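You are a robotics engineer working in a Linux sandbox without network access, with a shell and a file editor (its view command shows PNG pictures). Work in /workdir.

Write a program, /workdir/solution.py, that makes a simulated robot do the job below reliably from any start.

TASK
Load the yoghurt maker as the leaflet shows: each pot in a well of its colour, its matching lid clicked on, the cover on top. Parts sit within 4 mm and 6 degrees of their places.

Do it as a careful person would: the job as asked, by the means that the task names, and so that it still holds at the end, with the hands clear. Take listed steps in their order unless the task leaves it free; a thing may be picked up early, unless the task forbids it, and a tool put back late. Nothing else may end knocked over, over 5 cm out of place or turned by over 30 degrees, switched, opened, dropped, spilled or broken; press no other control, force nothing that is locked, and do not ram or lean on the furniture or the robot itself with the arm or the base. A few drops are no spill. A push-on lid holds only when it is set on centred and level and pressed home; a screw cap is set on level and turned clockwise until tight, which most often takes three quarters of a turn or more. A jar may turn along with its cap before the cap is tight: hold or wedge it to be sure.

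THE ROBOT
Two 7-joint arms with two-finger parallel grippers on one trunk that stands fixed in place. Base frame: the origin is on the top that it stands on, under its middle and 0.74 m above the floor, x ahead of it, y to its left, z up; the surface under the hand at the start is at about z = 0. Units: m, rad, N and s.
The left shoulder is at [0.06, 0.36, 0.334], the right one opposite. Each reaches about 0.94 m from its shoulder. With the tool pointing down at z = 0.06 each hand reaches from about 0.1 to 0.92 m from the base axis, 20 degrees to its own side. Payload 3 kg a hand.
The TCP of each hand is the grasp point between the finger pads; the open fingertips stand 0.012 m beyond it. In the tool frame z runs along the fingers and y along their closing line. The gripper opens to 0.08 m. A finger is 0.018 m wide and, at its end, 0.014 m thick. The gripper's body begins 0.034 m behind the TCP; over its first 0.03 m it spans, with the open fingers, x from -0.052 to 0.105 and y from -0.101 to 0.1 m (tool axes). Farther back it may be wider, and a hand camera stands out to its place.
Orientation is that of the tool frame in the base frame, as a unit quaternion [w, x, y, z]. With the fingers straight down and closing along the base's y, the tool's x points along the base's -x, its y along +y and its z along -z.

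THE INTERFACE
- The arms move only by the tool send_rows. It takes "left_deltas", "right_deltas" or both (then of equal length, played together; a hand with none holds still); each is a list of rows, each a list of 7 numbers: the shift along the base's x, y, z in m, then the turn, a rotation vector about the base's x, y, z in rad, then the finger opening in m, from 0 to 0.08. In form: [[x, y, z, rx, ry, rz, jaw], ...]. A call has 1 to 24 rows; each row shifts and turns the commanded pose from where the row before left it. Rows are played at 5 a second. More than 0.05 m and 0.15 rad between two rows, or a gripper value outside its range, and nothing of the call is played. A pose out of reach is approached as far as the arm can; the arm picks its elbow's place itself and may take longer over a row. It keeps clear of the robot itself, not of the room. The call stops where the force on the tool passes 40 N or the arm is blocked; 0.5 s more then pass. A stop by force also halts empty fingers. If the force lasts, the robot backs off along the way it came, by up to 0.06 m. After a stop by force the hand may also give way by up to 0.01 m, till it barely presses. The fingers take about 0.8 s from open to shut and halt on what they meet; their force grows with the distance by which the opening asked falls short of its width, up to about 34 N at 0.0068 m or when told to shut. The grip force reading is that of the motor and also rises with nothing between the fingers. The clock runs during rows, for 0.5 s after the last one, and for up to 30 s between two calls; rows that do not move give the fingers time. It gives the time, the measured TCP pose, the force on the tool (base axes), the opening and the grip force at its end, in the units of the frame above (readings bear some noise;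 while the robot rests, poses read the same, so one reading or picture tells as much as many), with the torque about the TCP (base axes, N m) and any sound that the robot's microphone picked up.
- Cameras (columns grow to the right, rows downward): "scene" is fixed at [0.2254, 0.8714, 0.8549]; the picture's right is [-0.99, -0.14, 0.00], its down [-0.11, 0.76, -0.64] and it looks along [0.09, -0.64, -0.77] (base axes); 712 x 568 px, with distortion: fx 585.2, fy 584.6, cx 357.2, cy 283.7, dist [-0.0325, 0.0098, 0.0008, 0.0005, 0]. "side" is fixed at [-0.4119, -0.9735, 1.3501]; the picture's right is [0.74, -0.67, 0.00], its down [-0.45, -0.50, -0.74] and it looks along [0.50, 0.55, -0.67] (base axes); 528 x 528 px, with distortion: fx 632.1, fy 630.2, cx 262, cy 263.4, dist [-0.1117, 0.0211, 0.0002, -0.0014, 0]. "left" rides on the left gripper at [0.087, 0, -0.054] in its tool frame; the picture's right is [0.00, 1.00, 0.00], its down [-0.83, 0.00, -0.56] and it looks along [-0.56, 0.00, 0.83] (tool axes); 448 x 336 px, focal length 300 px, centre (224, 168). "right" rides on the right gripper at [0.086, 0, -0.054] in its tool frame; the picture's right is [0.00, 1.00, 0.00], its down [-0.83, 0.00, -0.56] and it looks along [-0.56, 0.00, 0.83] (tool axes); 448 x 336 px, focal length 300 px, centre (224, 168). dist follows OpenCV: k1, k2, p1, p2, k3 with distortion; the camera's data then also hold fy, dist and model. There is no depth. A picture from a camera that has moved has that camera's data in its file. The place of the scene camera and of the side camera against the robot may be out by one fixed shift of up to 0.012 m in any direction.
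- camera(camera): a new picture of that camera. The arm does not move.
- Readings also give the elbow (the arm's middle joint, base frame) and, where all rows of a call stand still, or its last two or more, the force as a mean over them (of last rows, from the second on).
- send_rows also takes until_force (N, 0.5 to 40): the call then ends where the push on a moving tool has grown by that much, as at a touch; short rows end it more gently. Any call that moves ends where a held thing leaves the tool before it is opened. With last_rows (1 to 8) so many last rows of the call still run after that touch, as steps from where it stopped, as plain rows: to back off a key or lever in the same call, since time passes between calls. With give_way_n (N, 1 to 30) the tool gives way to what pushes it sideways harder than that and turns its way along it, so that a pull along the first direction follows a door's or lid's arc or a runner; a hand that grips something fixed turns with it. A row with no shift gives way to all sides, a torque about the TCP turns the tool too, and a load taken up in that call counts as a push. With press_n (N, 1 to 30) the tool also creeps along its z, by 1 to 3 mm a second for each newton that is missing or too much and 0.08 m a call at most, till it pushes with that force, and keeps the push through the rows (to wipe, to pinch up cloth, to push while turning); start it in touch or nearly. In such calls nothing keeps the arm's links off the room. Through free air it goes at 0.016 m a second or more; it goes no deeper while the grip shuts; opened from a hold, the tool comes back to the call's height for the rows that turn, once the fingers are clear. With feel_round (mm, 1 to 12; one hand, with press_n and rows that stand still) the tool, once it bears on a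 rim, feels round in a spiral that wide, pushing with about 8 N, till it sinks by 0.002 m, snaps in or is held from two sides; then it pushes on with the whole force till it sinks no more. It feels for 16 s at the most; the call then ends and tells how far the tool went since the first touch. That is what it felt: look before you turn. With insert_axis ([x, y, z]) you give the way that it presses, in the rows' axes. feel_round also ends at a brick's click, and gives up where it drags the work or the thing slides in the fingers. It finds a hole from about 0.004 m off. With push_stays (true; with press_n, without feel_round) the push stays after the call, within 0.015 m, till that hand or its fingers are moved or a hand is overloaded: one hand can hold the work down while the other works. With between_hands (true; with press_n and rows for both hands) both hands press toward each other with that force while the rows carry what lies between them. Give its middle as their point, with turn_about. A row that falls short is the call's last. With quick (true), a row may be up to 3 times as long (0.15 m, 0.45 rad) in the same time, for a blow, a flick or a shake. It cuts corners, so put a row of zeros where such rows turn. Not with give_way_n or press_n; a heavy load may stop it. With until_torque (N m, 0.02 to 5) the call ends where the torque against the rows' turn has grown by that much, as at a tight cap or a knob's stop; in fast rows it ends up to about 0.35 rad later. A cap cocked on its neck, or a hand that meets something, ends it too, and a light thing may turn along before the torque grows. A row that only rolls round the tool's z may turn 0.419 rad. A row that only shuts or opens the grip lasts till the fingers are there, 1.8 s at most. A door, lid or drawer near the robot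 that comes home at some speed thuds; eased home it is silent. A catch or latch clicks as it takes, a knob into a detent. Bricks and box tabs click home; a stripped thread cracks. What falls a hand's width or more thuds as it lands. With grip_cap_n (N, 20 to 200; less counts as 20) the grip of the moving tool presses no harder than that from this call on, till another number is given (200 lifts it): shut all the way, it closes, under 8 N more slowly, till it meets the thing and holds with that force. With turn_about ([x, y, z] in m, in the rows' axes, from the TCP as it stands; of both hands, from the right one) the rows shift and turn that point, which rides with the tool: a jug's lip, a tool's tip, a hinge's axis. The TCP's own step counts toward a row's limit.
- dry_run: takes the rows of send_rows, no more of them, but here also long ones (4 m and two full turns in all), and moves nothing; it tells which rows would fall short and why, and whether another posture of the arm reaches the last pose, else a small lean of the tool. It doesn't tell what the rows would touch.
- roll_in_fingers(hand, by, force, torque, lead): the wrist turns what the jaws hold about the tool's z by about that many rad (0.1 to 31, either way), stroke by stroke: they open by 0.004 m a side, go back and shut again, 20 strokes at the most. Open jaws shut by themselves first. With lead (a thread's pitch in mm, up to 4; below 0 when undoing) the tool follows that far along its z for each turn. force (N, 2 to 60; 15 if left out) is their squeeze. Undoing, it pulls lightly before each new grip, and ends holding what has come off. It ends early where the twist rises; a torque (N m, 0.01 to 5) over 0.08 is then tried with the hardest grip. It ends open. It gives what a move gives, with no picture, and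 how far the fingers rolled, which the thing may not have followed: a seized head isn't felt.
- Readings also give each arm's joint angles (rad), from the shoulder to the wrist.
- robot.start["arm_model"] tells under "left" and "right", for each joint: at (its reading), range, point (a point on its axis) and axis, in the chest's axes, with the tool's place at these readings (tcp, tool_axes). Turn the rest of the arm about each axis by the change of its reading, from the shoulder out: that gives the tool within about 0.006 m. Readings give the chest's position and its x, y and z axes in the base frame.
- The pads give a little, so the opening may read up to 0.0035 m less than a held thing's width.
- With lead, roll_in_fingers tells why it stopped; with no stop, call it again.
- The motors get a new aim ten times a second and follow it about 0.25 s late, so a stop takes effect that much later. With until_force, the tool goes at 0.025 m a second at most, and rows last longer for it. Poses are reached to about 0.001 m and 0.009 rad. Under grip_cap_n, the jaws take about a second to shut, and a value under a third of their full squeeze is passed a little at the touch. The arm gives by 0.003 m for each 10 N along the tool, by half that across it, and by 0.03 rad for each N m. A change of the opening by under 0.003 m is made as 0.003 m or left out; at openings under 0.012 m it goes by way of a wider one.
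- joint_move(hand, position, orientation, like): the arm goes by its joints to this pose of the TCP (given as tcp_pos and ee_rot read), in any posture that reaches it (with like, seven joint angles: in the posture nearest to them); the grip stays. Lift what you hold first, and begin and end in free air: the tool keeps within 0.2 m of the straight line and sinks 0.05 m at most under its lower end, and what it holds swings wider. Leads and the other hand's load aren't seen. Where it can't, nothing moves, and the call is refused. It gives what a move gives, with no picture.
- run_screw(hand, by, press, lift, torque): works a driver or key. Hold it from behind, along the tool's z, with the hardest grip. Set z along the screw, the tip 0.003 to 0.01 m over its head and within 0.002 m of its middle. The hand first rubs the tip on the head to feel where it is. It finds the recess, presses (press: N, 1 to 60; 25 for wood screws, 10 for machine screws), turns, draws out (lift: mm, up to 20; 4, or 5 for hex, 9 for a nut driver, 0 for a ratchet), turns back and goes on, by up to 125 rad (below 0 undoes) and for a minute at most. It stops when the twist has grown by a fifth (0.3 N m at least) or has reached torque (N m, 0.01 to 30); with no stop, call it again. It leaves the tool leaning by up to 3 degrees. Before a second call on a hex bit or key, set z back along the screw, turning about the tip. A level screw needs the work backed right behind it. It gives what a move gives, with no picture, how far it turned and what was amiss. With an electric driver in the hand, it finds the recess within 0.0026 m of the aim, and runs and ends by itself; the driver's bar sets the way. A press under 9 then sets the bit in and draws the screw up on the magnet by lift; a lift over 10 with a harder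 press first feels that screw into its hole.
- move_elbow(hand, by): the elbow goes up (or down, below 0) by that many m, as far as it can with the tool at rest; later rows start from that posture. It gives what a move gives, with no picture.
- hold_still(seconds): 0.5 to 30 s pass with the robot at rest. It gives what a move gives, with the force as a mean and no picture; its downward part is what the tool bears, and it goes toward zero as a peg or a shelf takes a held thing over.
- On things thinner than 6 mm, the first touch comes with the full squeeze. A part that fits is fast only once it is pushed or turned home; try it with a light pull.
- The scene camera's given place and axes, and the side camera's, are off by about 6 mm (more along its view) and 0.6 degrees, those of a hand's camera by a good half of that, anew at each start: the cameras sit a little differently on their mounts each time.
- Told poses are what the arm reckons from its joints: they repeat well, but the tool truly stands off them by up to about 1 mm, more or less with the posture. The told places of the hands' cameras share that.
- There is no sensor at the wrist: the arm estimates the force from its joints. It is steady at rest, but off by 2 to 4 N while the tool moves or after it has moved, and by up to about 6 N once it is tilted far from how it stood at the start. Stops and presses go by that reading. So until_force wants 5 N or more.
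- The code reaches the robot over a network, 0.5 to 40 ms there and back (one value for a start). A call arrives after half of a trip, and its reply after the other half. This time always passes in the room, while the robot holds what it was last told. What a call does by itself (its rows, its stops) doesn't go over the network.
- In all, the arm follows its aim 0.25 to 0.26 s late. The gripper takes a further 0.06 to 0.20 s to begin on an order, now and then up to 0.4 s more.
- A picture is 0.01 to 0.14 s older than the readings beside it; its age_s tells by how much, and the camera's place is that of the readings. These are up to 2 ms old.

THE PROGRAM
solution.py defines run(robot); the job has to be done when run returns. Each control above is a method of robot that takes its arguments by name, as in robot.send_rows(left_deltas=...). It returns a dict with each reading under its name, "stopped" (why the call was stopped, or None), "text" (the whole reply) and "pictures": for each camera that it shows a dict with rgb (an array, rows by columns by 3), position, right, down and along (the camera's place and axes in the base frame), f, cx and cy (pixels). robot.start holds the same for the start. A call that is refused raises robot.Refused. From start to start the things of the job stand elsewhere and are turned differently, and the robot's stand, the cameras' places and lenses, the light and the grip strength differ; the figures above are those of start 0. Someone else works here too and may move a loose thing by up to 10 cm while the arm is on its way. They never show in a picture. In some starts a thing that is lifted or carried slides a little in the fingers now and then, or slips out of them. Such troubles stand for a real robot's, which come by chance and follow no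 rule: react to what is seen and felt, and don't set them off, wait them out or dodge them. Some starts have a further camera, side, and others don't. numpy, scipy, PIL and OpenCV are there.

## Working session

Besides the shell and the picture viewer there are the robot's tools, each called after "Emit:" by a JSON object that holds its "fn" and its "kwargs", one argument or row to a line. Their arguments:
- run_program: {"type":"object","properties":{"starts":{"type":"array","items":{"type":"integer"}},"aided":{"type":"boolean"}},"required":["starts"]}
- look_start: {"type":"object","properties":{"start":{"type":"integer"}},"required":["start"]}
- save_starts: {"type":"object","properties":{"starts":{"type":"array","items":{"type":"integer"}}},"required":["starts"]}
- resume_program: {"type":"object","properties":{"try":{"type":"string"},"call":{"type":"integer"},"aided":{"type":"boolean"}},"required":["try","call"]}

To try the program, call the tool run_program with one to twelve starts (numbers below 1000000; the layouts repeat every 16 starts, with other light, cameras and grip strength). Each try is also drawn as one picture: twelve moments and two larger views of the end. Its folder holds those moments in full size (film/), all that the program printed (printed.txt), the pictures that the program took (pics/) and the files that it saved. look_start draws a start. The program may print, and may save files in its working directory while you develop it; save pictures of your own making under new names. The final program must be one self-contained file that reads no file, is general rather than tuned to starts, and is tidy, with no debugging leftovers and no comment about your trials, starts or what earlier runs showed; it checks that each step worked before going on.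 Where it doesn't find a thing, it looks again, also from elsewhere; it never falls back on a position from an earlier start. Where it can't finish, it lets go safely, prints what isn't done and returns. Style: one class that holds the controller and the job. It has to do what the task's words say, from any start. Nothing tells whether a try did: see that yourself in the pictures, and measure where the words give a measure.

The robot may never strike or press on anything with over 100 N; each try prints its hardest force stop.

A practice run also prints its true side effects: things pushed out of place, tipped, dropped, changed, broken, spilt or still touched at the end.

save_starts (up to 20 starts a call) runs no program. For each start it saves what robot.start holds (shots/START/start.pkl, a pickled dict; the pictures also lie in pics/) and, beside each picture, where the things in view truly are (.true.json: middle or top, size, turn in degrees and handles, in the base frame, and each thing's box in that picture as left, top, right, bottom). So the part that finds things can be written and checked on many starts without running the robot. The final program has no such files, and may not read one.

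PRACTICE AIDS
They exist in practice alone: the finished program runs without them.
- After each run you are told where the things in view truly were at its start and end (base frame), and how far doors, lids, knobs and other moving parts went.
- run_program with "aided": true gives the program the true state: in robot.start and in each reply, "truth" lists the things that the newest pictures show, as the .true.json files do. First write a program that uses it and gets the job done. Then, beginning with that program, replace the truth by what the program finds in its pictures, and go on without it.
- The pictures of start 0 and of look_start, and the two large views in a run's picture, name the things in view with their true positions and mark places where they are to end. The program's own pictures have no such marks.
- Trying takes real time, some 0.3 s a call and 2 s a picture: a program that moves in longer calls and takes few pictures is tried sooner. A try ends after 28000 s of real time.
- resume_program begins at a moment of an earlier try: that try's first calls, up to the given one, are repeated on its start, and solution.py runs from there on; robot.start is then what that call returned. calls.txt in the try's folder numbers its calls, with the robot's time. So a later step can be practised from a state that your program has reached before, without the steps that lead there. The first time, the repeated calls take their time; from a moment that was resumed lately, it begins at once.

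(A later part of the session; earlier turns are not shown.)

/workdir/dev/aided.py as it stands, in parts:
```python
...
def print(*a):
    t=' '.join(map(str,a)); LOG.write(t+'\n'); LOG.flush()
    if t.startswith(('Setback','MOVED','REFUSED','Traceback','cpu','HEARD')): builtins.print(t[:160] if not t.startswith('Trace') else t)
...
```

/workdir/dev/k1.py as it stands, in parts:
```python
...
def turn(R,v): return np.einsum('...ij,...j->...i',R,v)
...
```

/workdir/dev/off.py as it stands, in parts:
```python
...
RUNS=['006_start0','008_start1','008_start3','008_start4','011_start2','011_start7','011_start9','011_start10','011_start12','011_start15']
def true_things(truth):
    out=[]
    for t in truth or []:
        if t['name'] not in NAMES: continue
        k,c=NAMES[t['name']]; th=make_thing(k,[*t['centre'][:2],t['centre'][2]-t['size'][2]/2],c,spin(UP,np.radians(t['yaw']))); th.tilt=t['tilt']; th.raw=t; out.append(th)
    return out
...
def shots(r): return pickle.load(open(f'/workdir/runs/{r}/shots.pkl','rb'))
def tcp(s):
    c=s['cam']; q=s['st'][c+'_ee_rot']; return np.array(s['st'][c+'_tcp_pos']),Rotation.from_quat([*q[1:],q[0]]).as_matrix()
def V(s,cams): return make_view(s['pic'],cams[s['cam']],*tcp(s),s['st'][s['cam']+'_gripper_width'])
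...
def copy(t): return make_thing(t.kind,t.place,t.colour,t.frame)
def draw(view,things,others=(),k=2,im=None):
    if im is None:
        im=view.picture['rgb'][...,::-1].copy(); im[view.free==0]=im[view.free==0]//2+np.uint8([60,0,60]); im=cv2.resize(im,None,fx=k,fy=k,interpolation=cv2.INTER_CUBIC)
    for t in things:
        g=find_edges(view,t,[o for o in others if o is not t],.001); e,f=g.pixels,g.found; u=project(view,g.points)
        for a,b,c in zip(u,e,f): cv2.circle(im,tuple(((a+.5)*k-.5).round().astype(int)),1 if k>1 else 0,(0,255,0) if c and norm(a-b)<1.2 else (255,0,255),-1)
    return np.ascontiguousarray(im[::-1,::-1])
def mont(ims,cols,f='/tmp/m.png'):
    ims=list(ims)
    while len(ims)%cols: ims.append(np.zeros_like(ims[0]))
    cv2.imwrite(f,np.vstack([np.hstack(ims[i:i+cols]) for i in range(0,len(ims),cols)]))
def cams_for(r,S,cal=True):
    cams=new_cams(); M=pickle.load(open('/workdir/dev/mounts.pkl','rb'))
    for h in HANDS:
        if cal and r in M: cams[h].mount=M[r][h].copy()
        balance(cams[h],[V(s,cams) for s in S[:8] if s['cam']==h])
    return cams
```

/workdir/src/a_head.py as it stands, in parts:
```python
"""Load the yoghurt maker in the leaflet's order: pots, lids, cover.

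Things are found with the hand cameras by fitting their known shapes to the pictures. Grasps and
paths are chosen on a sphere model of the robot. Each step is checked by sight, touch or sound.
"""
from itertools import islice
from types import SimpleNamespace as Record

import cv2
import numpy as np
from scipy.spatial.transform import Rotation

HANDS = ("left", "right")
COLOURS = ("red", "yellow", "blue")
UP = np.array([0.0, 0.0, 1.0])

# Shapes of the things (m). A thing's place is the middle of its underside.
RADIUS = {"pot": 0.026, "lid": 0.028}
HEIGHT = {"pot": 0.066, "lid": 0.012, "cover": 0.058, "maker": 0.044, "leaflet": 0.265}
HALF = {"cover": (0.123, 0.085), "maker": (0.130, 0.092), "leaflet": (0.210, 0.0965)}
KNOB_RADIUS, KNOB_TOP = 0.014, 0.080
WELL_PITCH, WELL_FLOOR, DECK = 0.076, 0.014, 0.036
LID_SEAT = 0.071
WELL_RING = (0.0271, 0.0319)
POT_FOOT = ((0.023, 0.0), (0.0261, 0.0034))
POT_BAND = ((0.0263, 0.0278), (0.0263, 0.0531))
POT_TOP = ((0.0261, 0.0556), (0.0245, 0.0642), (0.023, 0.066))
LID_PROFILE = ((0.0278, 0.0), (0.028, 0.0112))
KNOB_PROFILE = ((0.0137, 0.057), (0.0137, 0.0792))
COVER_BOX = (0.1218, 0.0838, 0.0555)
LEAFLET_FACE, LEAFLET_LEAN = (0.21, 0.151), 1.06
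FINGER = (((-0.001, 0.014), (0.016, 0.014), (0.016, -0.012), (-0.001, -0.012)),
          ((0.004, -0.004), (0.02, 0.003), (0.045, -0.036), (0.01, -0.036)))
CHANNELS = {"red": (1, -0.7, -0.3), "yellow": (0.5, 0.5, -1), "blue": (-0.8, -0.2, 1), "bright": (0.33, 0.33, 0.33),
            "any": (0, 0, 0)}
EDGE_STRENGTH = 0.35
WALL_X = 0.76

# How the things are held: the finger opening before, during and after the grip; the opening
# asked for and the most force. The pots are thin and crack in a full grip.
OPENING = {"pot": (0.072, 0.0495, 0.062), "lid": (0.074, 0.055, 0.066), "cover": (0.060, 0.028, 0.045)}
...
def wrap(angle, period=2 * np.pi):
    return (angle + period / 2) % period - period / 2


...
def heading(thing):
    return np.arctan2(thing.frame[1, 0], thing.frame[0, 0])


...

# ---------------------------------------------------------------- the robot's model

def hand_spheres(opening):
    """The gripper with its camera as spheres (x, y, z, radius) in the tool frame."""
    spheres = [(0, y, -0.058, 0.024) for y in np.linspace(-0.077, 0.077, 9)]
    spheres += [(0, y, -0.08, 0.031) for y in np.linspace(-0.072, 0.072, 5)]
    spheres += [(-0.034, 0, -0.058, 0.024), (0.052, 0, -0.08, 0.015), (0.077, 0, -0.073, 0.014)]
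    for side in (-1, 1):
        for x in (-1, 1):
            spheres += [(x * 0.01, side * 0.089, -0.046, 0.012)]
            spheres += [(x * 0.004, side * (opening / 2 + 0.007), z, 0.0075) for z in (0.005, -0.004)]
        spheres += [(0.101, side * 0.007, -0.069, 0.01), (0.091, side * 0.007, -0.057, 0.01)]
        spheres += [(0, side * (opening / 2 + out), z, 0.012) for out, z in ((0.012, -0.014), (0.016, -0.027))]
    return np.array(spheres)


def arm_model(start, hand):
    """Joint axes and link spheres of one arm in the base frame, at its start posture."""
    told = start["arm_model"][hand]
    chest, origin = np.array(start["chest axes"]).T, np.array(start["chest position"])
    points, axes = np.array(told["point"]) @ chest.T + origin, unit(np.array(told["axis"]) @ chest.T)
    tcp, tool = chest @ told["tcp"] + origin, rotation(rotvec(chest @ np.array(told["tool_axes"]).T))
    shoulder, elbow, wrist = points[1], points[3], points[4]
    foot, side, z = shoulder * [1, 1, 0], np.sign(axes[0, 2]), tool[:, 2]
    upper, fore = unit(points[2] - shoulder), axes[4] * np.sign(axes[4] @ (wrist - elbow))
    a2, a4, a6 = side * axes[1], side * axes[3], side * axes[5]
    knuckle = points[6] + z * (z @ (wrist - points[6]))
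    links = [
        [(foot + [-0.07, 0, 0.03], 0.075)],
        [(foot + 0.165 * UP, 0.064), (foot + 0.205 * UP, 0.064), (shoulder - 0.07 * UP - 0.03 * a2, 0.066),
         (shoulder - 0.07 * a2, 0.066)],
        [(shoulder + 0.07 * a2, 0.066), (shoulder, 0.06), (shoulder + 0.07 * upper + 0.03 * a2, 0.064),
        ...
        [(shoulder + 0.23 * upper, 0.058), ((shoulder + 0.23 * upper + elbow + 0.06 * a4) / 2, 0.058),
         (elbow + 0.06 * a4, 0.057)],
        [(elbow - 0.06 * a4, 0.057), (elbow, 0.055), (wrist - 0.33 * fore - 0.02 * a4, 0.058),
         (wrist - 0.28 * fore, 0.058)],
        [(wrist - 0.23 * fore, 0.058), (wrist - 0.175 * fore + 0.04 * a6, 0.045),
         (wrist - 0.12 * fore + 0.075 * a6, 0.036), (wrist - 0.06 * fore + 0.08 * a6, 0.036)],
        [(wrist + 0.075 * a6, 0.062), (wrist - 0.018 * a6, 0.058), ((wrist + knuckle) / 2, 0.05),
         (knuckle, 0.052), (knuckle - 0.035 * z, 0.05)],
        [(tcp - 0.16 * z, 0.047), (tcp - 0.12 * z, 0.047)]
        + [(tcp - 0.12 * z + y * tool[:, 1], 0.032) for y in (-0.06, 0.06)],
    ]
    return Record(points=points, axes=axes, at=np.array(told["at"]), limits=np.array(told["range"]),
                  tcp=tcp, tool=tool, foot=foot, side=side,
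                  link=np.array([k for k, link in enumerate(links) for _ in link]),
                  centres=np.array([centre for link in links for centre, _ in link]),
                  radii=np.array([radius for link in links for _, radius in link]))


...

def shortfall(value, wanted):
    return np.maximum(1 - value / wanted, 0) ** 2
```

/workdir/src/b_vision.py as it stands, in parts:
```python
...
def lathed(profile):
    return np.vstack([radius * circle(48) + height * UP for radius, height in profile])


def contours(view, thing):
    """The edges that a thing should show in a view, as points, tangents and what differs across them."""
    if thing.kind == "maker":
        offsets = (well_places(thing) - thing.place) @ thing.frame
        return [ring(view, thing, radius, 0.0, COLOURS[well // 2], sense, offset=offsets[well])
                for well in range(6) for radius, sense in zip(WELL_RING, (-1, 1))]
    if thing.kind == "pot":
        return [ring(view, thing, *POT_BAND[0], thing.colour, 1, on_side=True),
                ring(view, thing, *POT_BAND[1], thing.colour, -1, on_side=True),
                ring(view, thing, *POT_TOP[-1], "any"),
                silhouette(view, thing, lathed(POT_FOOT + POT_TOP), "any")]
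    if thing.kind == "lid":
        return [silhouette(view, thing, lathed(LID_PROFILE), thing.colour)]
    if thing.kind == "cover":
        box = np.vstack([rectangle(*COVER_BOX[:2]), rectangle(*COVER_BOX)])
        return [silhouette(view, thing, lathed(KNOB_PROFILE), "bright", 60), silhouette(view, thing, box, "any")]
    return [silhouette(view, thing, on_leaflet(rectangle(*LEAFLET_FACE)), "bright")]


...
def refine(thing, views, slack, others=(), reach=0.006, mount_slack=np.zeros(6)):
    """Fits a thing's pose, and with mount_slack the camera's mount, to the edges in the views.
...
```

View /tmp/m.png

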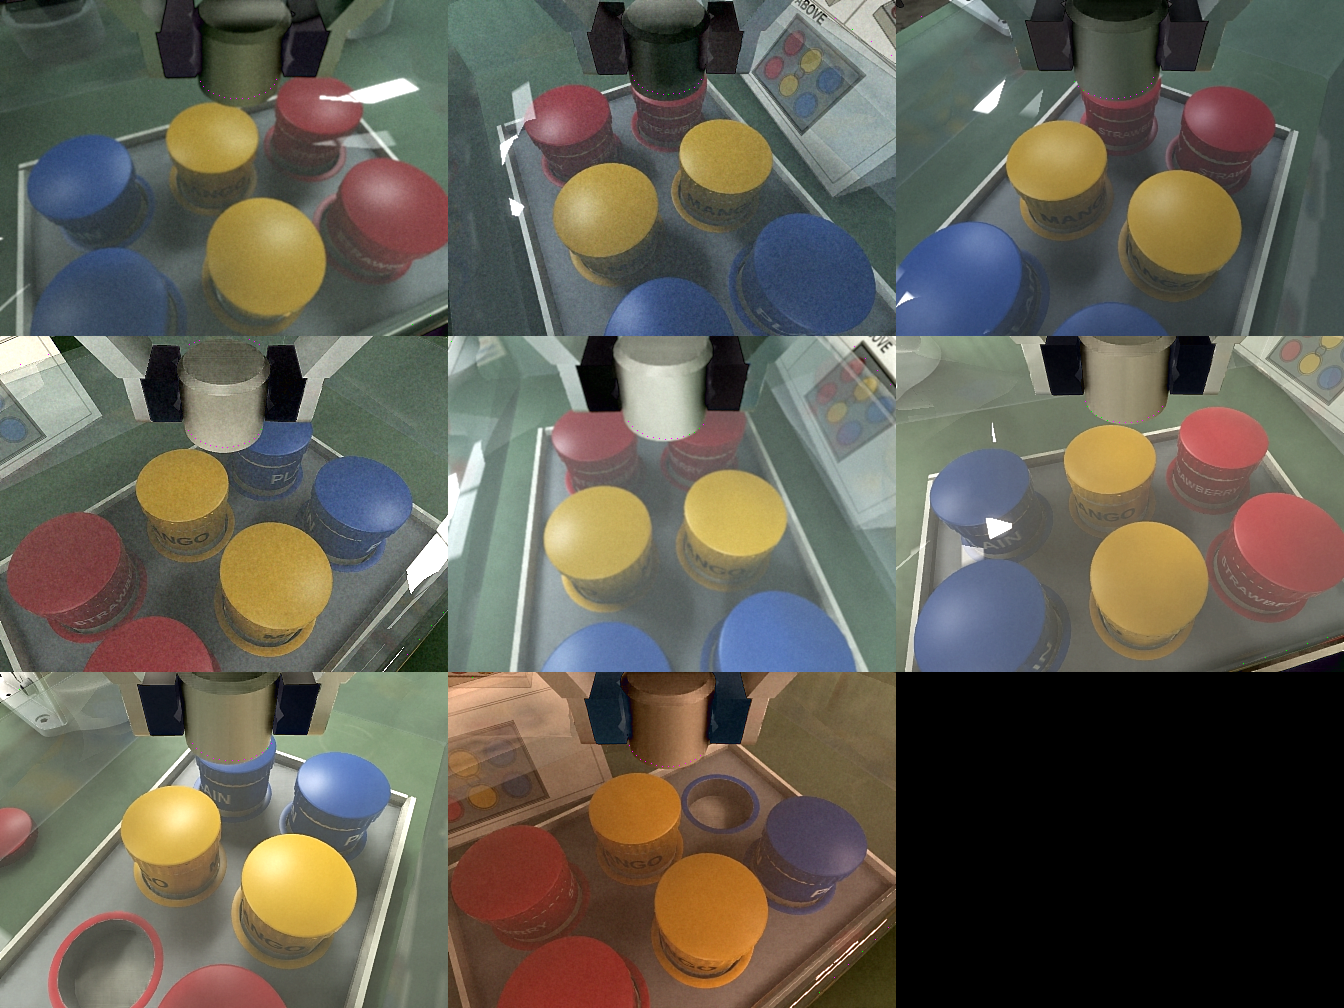

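```bash
cd /workdir; python3 - <<'E'
s=open('/workdir/src/b_vision.py').read()
s=s.replace('''lathed(KNOB_PROFILE), "bright", 60)''','''lathed(KNOB_PROFILE), "any", 60)''')
open('/workdir/src/b_vision.py','w').write(s)
import re
s=open('/workdir/src/a_head.py').read()
s=re.sub(r'KNOB_PROFILE = .*\n','KNOB_PROFILE = ((0.014, 0.0555), (0.014, 0.077), (0.012, 0.08))\n',s)
s=re.sub(r'FINGER = .*\n.*\n','''FINGER = (((0.0005, 0.013), (0.016, 0.013), (0.016, -0.012), (0.0005, -0.012)),
          ((0.006, -0.004), (0.02, 0.003), (0.045, -0.036), (0.012, -0.036)))
''',s)
open('/workdir/src/a_head.py','w').write(s)
E
cat > dev/t_cov.py <<'E'
exec(open('/workdir/dev/off.py').read())
ims=[]; items=[]
for r in RUNS:
    S=shots(r); cams=cams_for(r,S)
    for i,s in enumerate(S):
        if s['name']=='load' and s['load'].kind=='cover': items.append((r,[(V(x,cams),true_things(x['truth']),tcp(x)) for x in S[i-1:i+2]],s['load']))
for base in (.054,.055,.056,.057):
  KNOB_PROFILE=((.014,base),(.014,.077),(.012,.08)); E=[]
  for r,(hov,ld,fin),L in items:
    c=[t for t in hov[1] if t.kind=='cover'][0]; h=copy(c); a=refine(h,[hov[0]],[.003,.003,.0005,0,0,.02]); e=(h.place-c.place)
    t=[t for t in ld[1] if t.kind=='cover'][0]; g=copy(t); g.place=g.place+e; tool=ld[2][1]; g0=g.place.copy()
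    b=refine(g,[ld[0]],np.kron(np.eye(2),tool)*[.002,.001,.004,0,0,0],reach=.005)
    E.append([a[0],*(e*1e3),b[0],*((g.place-g0)@tool*1e3),*((g.place-ld[2][0])@tool*1e3)])
  print(base,np.mean(E,0).round(2),np.std(E,0).round(2))
KNOB_PROFILE=((.014,.055),(.014,.077),(.012,.08))
for r,(hov,ld,fin),L in items:
    t=[t for t in fin[1] if t.kind=='cover'][0]; mk=[t for t in fin[1] if t.kind=='maker'][0]; ins=[o for o in fin[1] if o.kind in RADIUS]
    m=copy(mk); a=refine(m,[fin[0]],[.003,.003,.0005,0,0,.01],ins); g=copy(t); g.place=m.place+DECK*UP; g.frame=m.frame; b=refine(g,[fin[0]],[.003,.003,.004,0,0,.03],reach=.008)
    print(r,np.round(a,2),np.round(b,2),((g.place-m.place)*1e3).round(1),((t.place-mk.place)*1e3).round(1),np.degrees([wrap(heading(g)-heading(m),np.pi),wrap(heading(t)-heading(mk),np.pi)]).round(1)); ims.append(draw(fin[0],[g,m],ins,k=1))
mont(ims,3)
E
python3 dev/t_cov.py
```

```text
0.054 [ 0.83  0.26 -0.14 -0.09  0.8  -0.25 -0.07 -0.85 -0.32 -0.33 72.07] [0.04 0.93 0.88 0.16 0.1  0.49 0.37 0.73 1.42 1.27 0.85]
0.055 [ 0.89  0.36 -0.16 -0.09  0.84 -0.01 -0.15 -0.43 -0.12 -0.35 72.49] [0.06 0.96 0.88 0.14 0.1  0.53 0.35 0.77 1.36 1.31 0.74]
0.056 [ 0.93  0.05 -0.29 -0.08  0.86  0.   -0.09  0.31  0.07 -0.15 73.22] [0.06 0.89 0.92 0.15 0.12 0.67 0.35 0.78 1.42 1.12 0.56]
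0.057 [ 0.88 -0.3  -0.4  -0.14  0.87  0.2  -0.22  0.8   0.43 -0.08 73.78] [0.08 0.91 0.97 0.18 0.11 0.71 0.35 0.92 1.44 1.1  0.56]
006_start0 [0.5  0.36] [0.69 0.68] [ 1.3  0.2 36.1] [ 1.  0. 36.] [0. 0.]
008_start1 [0.58 0.3 ] [0.82 0.72] [ 0.   0.7 36.5] [ 0.  1. 36.] [-0.1  0. ]
011_start2 [0.6  0.28] [0.7  0.69] [ 0.4  0.5 37. ] [ 0.  1. 36.] [-0.3  0. ]
011_start7 [0.8  0.37] [0.96 0.69] [ 1.  -1.1 34.5] [ 0.  0. 36.] [-0.4  0. ]
011_start9 [0.65 0.24] [0.8  0.67] [ 0.7  0.7 35.9] [ 1.  0. 36.] [0.2 0. ]
011_start10 [0.58 0.38] [0.88 0.73] [ 0.3  1.5 35.3] [ 0.  1. 36.] [-0.2  0. ]
011_start12 [0.83 0.36] [0.8  0.71] [ 0.2  0.5 36.4] [ 0.  0. 36.] [-0.3  0. ]
011_start15 [0.85 0.45] [0.88 0.69] [ 1.4 -0.3 34.9] [ 0.  0. 36.] [-0.  0.]
```

View /tmp/m.png

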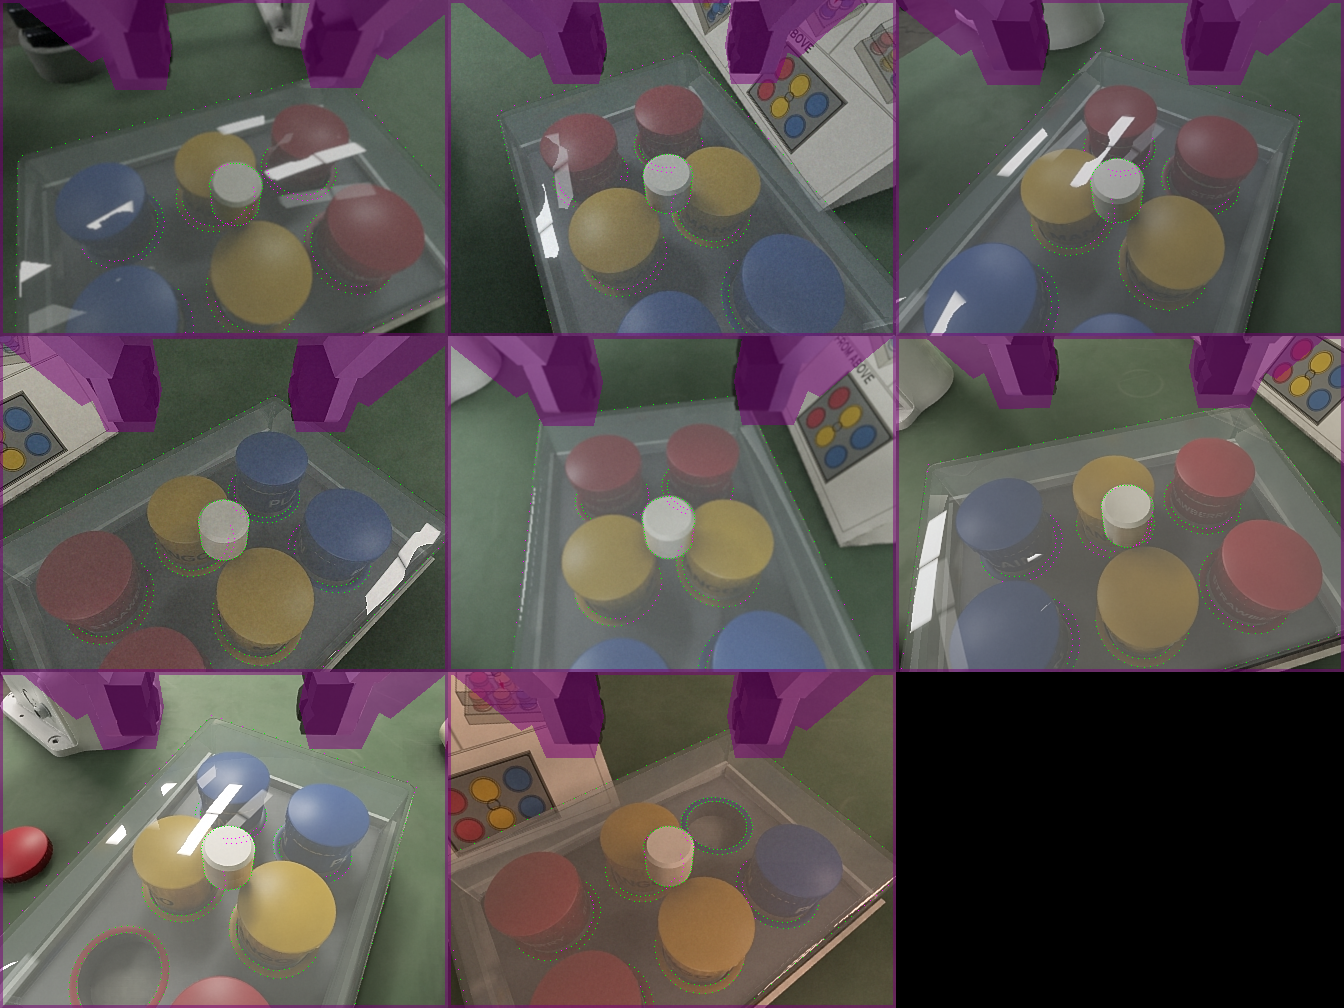

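```bash
cd /workdir; python3 - <<'E'
s=open('/workdir/src/a_head.py').read()
a=s.index('# ---------------------------------------------------------------- the robot\'s model')
head='''"""Load the yoghurt maker in the leaflet's order: pots, lids, cover.

Things are found with the hand cameras by fitting their known shapes to the pictures. Grasps and
paths are chosen on a sphere model of the robot. Each step is checked by sight, touch or sound.
"""
from copy import copy
from itertools import islice
from types import SimpleNamespace as Record

import cv2
import numpy as np
from scipy.spatial.transform import Rotation

# Raised where a step did not work out and has to be tried again.
Setback = RuntimeError

HANDS = ("left", "right")
COLOURS = ("red", "yellow", "blue")
AHEAD, LEFT, UP = np.eye(3)

# Sizes of the things (m). A thing's place is the middle of its underside. Posts are the arms' bases.
RADIUS = {"pot": 0.026, "lid": 0.028, "post": 0.09}
HEIGHT = {"pot": 0.066, "lid": 0.012, "post": 0.4, "cover": 0.058, "maker": 0.044, "leaflet": 0.265}
HALF = {"cover": (0.123, 0.085), "maker": (0.130, 0.092), "leaflet": (0.210, 0.0965)}
WELL_PITCH, WELL_FLOOR, DECK, RIM_WIDTH, LID_SEAT = 0.076, 0.014, 0.036, 0.005, 0.071
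WELL_RING = (0.0271, 0.0319)
COVER_BOX = (0.1218, 0.0838, 0.0555)
LEAFLET_FACE, LEAFLET_LEAN = (0.21, 0.151), 1.06

# Round shapes as (radius, height) pairs.
POT_PROFILE = ((0.023, 0.0), (0.0261, 0.0034), (0.0261, 0.0556), (0.0245, 0.0642), (0.023, 0.066))
POT_BAND = ((0.0263, 0.0278), (0.0263, 0.0531))
LID_PROFILE = ((0.0278, 0.0), (0.028, 0.0112))
KNOB_PROFILE = ((0.014, 0.0558), (0.014, 0.077), (0.012, 0.08))

# Finger openings for each kind of grip: to take, while holding, to let go, and what is asked for.
# Pots are thin and crack in a full grip, so the force is capped.
JAWS = {"pot": Record(take=0.072, hold=0.0495, leave=0.062, ask=0.044, force=20),
        "ends": Record(take=0.08, hold=0.0645, leave=0.08, ask=0.059, force=20),
        "lid": Record(take=0.074, hold=0.055, leave=0.066, ask=0.044, force=20),
        "cover": Record(take=0.06, hold=0.028, leave=0.045, ask=0.0, force=200)}
HOVER = {"pot": 0.065, "lid": 0.09, "cover": 0.06}

# The tool's lean against a thing's axis: the most for placing it, and for standing it on the table.
PLACING_LEAN, STANDING_LEAN = 0.4, 1.15
CARRY_HEIGHTS, CARRY_GAP = np.arange(0.032, 0.145, 0.011), 0.012

# The robot: its pedestals, the mast between them as spheres (x, y, z, radius), and how far ahead it works.
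PEDESTAL_RADIUS, PEDESTAL_TOP, BODY_GAP, FRONT_LIMIT = 0.100, 0.152, 0.007, 0.76
MAST = np.array([[0, 0, 0.02, 0.053], [0, 0, 0.04, 0.053], [-0.05, 0, 0.1, 0.035], [0, 0, 0.09, 0.033]]
                + [[0.016 - 0.24 * z, 0, z, 0.024] for z in np.arange(0.125, 0.9, 0.03)])

# In the tool frame: the hand camera, and a finger's pad and link as (outward, along) corners.
CAMERA_PLACE, CAMERA_AXIS = np.array([0.087, 0, -0.054]), np.array([-0.56, 0, 0.83])
FINGER = (((0.0005, 0.013), (0.016, 0.013), (0.016, -0.012), (0.0005, -0.012)),
          ((0.006, -0.004), (0.02, 0.003), (0.045, -0.036), (0.012, -0.036)))

# Where each hand looks in a survey of its half of the table: x, outward y, and the tool's tilt.
LOOKOUTS = ((0.33, 0.62, 0.77), (0.33, 0.32, 0.77), (0.52, 0.4, 0.17), (0.52, 0.08, 0.17), (0.33, 0.03, 0.77))

# What differs across an edge, as weights on red, green and blue; "any" takes every change of colour.
CHANNELS = {"red": (1, -0.7, -0.3), "yellow": (0.5, 0.5, -1), "blue": (-0.8, -0.2, 1),
            "bright": (0.33, 0.33, 0.33), "any": (0, 0, 0)}
EDGE_STRENGTH = 0.35


# ---------------------------------------------------------------- geometry

def dot(a, b):
    return (a * b).sum(-1)


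def norm(v):
    return np.linalg.norm(v, axis=-1)


def unit(v):
    return v / np.maximum(norm(v), 1e-12)[..., None]


def level(v):
    return v * [1, 1, 0]


def bearing(v):
    return np.arctan2(v[1], v[0])


def turned(matrices, vectors):
    return np.einsum("...ij,...j->...i", matrices, vectors)


def wrap(angle, period=2 * np.pi):
    return (angle + period / 2) % period - period / 2


def ramp(value, low, high):
    return np.clip((value - low) / (high - low), 0, 1)


def shortfall(value, wanted):
    return np.maximum(1 - value / wanted, 0) ** 2


def spin(axis, angle):
    """Rotation matrices about one axis, one for each angle."""
    angle = np.asarray(angle, float)[..., None, None]
    k = np.cross(np.eye(3), axis)
    return np.eye(3) + np.sin(angle) * k + (1 - np.cos(angle)) * (k @ k)


def rotation(vector):
    return Rotation.from_rotvec(vector).as_matrix()


def rotvec(matrix):
    return Rotation.from_matrix(matrix).as_rotvec()


def leaning(yaw, tilt):
    return spin(UP, yaw) @ spin(LEFT, tilt)


def tool_down(yaw, tilt=0.0):
    """Tool axes with a level closing line. A positive tilt raises the camera's side."""
    return leaning(yaw, tilt) @ np.diag([-1.0, 1.0, -1.0])


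def grid(*axes):
    return [a.ravel() for a in np.meshgrid(*axes, indexing="ij")]


def sweep(step, stop=360):
    return np.radians(np.arange(0, stop, step))


def circle(count):
    angle = sweep(360 / count)
    return np.stack([np.cos(angle), np.sin(angle), np.zeros(count)], -1)


def rectangle(half_length, half_width, height=0.0, count=1):
    """Points round a level rectangle, so many on each side."""
    corners = np.array([[x * half_length, y * half_width, height] for x, y in ((1, 1), (-1, 1), (-1, -1), (1, -1))])
    return np.linspace(corners, np.roll(corners, -1, 0), count, endpoint=False).reshape(-1, 3)


def least_gap(a, radii_a, b, radii_b, pairs=True):
    """Least gap between two sets of spheres, for each entry of a batch."""
    a, b = a.astype(np.float32), b.astype(np.float32)
    square = dot(a, a)[..., None] + dot(b, b)[..., None, :] - 2 * a @ np.swapaxes(b, -1, -2)
    reach = np.where(pairs, radii_a[:, None] + radii_b, -1).astype(np.float32)
    return (np.sqrt(np.maximum(square, 0)) - reach).min((-1, -2))


# ---------------------------------------------------------------- things

def make_thing(kind, place, colour=None, frame=np.eye(3)):
    """A thing with its pose; the frame's columns are its length, its width and its own upward axis."""
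    return Record(kind=kind, colour=colour, place=np.array(place, float), frame=np.array(frame))


def placed(thing, points):
    return thing.place + np.asarray(points) @ thing.frame.T


def middle_of(thing):
    return placed(thing, HEIGHT[thing.kind] / 2 * UP)


def incline(thing):
    return np.arccos(np.clip(thing.frame[2, 2], -1, 1))


def rest_offset(kind, frame):
    """From the spot that a thing in this attitude rests on to its place."""
    upright = abs(frame[2, 2])
    height = HEIGHT[kind] / 2 * upright + RADIUS.get(kind, 0) * np.sqrt(max(1 - upright ** 2, 0))
    return height * UP - HEIGHT[kind] / 2 * frame[:, 2]


def resting(thing, spot, frame):
    return make_thing(thing.kind, spot + rest_offset(thing.kind, frame), thing.colour, frame)


def settle(thing):
    """Makes a thing that nearly stands or lies on the table do so exactly; returns whether it does."""
    if incline(thing) < 0.15:
        frame = spin(UP, bearing(thing.frame[:, 0]))
    else:
        frame = leaning(bearing(thing.frame[:, 2]), np.pi / 2)
    exact = resting(thing, level(middle_of(thing)), frame)
    if abs(incline(exact) - incline(thing)) > 0.15 or norm(middle_of(exact) - middle_of(thing)) > 0.005:
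        return False
    thing.place, thing.frame = exact.place, exact.frame
    return True


def turning(thing, goal):
    """The tipping, as a rotation vector, and then the turns about the vertical that give the goal's attitude."""
    tipping = unit(np.cross(thing.frame[:, 2], UP)) * (incline(thing) - incline(goal))
    frame = rotation(tipping) @ thing.frame
    if thing.kind == "cover":
        return tipping, wrap(bearing(goal.frame[:, 0]) - bearing(frame[:, 0]) + sweep(180))
    if incline(goal) > 1:
        return tipping, wrap(np.array([bearing(goal.frame[:, 2]) - bearing(frame[:, 2])]))
    return tipping, wrap(sweep(7.5))


def well_places(maker):
    """Middles of the six wells at deck height, two of each colour in turn."""
    column, row = grid([-1, 0, 1], [-0.5, 0.5])
    return placed(maker, np.stack([column * WELL_PITCH, row * WELL_PITCH, np.full(6, DECK)], -1))


def on_leaflet(points):
    """Turns points of the leaflet's face, taken from its middle, into the leaflet's frame."""
    return (points + LEAFLET_FACE[1] * LEFT) @ spin(AHEAD, LEAFLET_LEAN).T + [0, -HALF["leaflet"][1], 0.003]


def distance_to(thing, points):
    """Distance of points from a thing's solid; zero inside it."""
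    def prism(aside, top):
        return np.hypot(np.maximum(aside, 0), np.maximum(np.maximum(local[..., 2] - top, -local[..., 2]), 0))

    local = (points - thing.place) @ thing.frame
    if thing.kind in RADIUS:
        return prism(norm(local[..., :2]) - RADIUS[thing.kind], HEIGHT[thing.kind])
    beyond = abs(local[..., :2]) - HALF[thing.kind]
    aside = norm(np.maximum(beyond, 0))
    box = prism(aside, HEIGHT[thing.kind])
    if thing.kind == "cover":
        return np.minimum(box, prism(norm(local[..., :2]) - KNOB_PROFILE[0][0], KNOB_PROFILE[-1][1]))
    if thing.kind == "maker":
        return np.minimum(prism(aside, DECK), np.hypot(box, np.maximum(-beyond.max(-1) - RIM_WIDTH, 0)))
    face = spin(AHEAD, LEAFLET_LEAN)[:, 2]
    return np.maximum(box, (local + HALF["leaflet"][1] * LEFT) @ face - 0.004)


def thing_spheres(thing):
    """Spheres (x, y, z, radius) that stand in for a carried thing."""
    if thing.kind == "cover":
        centres, radius = np.stack(grid(np.linspace(-0.11, 0.11, 9), [-0.072, 0, 0.072], [0.016, 0.042]), -1), 0.016
    else:
        radius = min(HEIGHT[thing.kind] / 2, 0.01)
        levels = np.unique([radius, HEIGHT[thing.kind] / 2, HEIGHT[thing.kind] - radius])
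        centres = np.vstack([circle(10) * (RADIUS[thing.kind] - radius) + z * UP for z in levels])
    return np.column_stack([placed(thing, centres), np.full(len(centres), radius)])


def grip_point(thing, tools):
    """Where the TCP goes to take a thing. On a lid, a leaning finger's lowest corner stays just off the table."""
    local = thing.frame.T @ tools
    lean = -level(local[..., 2])
    if thing.kind == "lid":
        return placed(thing, 0.016 * lean + (0.0015 + abs(local[..., 2, :]) @ [0.009, 0, 0.012])[..., None] * UP)
    if thing.kind == "cover":
        return placed(thing, 0.073 * UP + lean)
    from_above = -local[..., 2, 2:] > np.cos(STANDING_LEAN)
    return placed(thing, np.where(from_above, 0.01 * lean + 0.051 * UP, 0.003 * lean + 0.033 * UP))


'''
rest=s[a:]
rest=rest[:rest.index('\n\ndef shortfall')]
rest=rest.replace('''    spheres += [(-0.034, 0, -0.058, 0.024), (0.052, 0, -0.08, 0.015), (0.077, 0, -0.073, 0.014)]
''','''    spheres += [(-0.034, 0, -0.058, 0.024), (0.052, 0, -0.08, 0.015), (0.077, 0, -0.073, 0.014)]
    spheres += [(0, 0, -0.16, 0.047), (0, 0, -0.12, 0.047), (0, -0.06, -0.12, 0.032), (0, 0.06, -0.12, 0.032)]
''').replace('''        [(tcp - 0.16 * z, 0.047), (tcp - 0.12 * z, 0.047)]
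        + [(tcp - 0.12 * z + y * tool[:, 1], 0.032) for y in (-0.06, 0.06)],
''','').replace("shoulder * [1, 1, 0]","level(shoulder)")
open('/workdir/src/a_head.py','w').write(head+rest)
E
tail -5 src/a_head.py; grep -n "link" src/c_motion.py
```

```text
    d3 = angle_about(axes[2], axes[1], spin(axes[1], -d2) @ spin(axes[0], -d1) @ rest @ axes[1])
    middle = arm.limits.mean(1)
    postures = middle + wrap(arm.at + np.stack([d1, d2, d3, d4, d5, d6, last - arm.at[6]], 1) - middle)
    valid = solved & (abs(cosine) < 1) & (joint_room(arm, postures) > 0.06)
    return index[valid], postures[valid]
137:        return centres, np.append(arm.radii, spheres[:, 3]), np.append(arm.link, np.full(len(spheres), 8))
142:        centres, radii, link = self.arm_spheres(hand, postures, spheres)
143:        moving, outer, inner = link > 2, link > 4, link < 6
144:        links = moving & (link < 8)
145:        room = np.minimum(self.room_gap(centres[:, link == 8], radii[link == 8], skip, table=False),
146:                          self.room_gap(centres[:, links], radii[links] + 0.01))
148:                        link[outer, None] - link[inner] >= 3)
```

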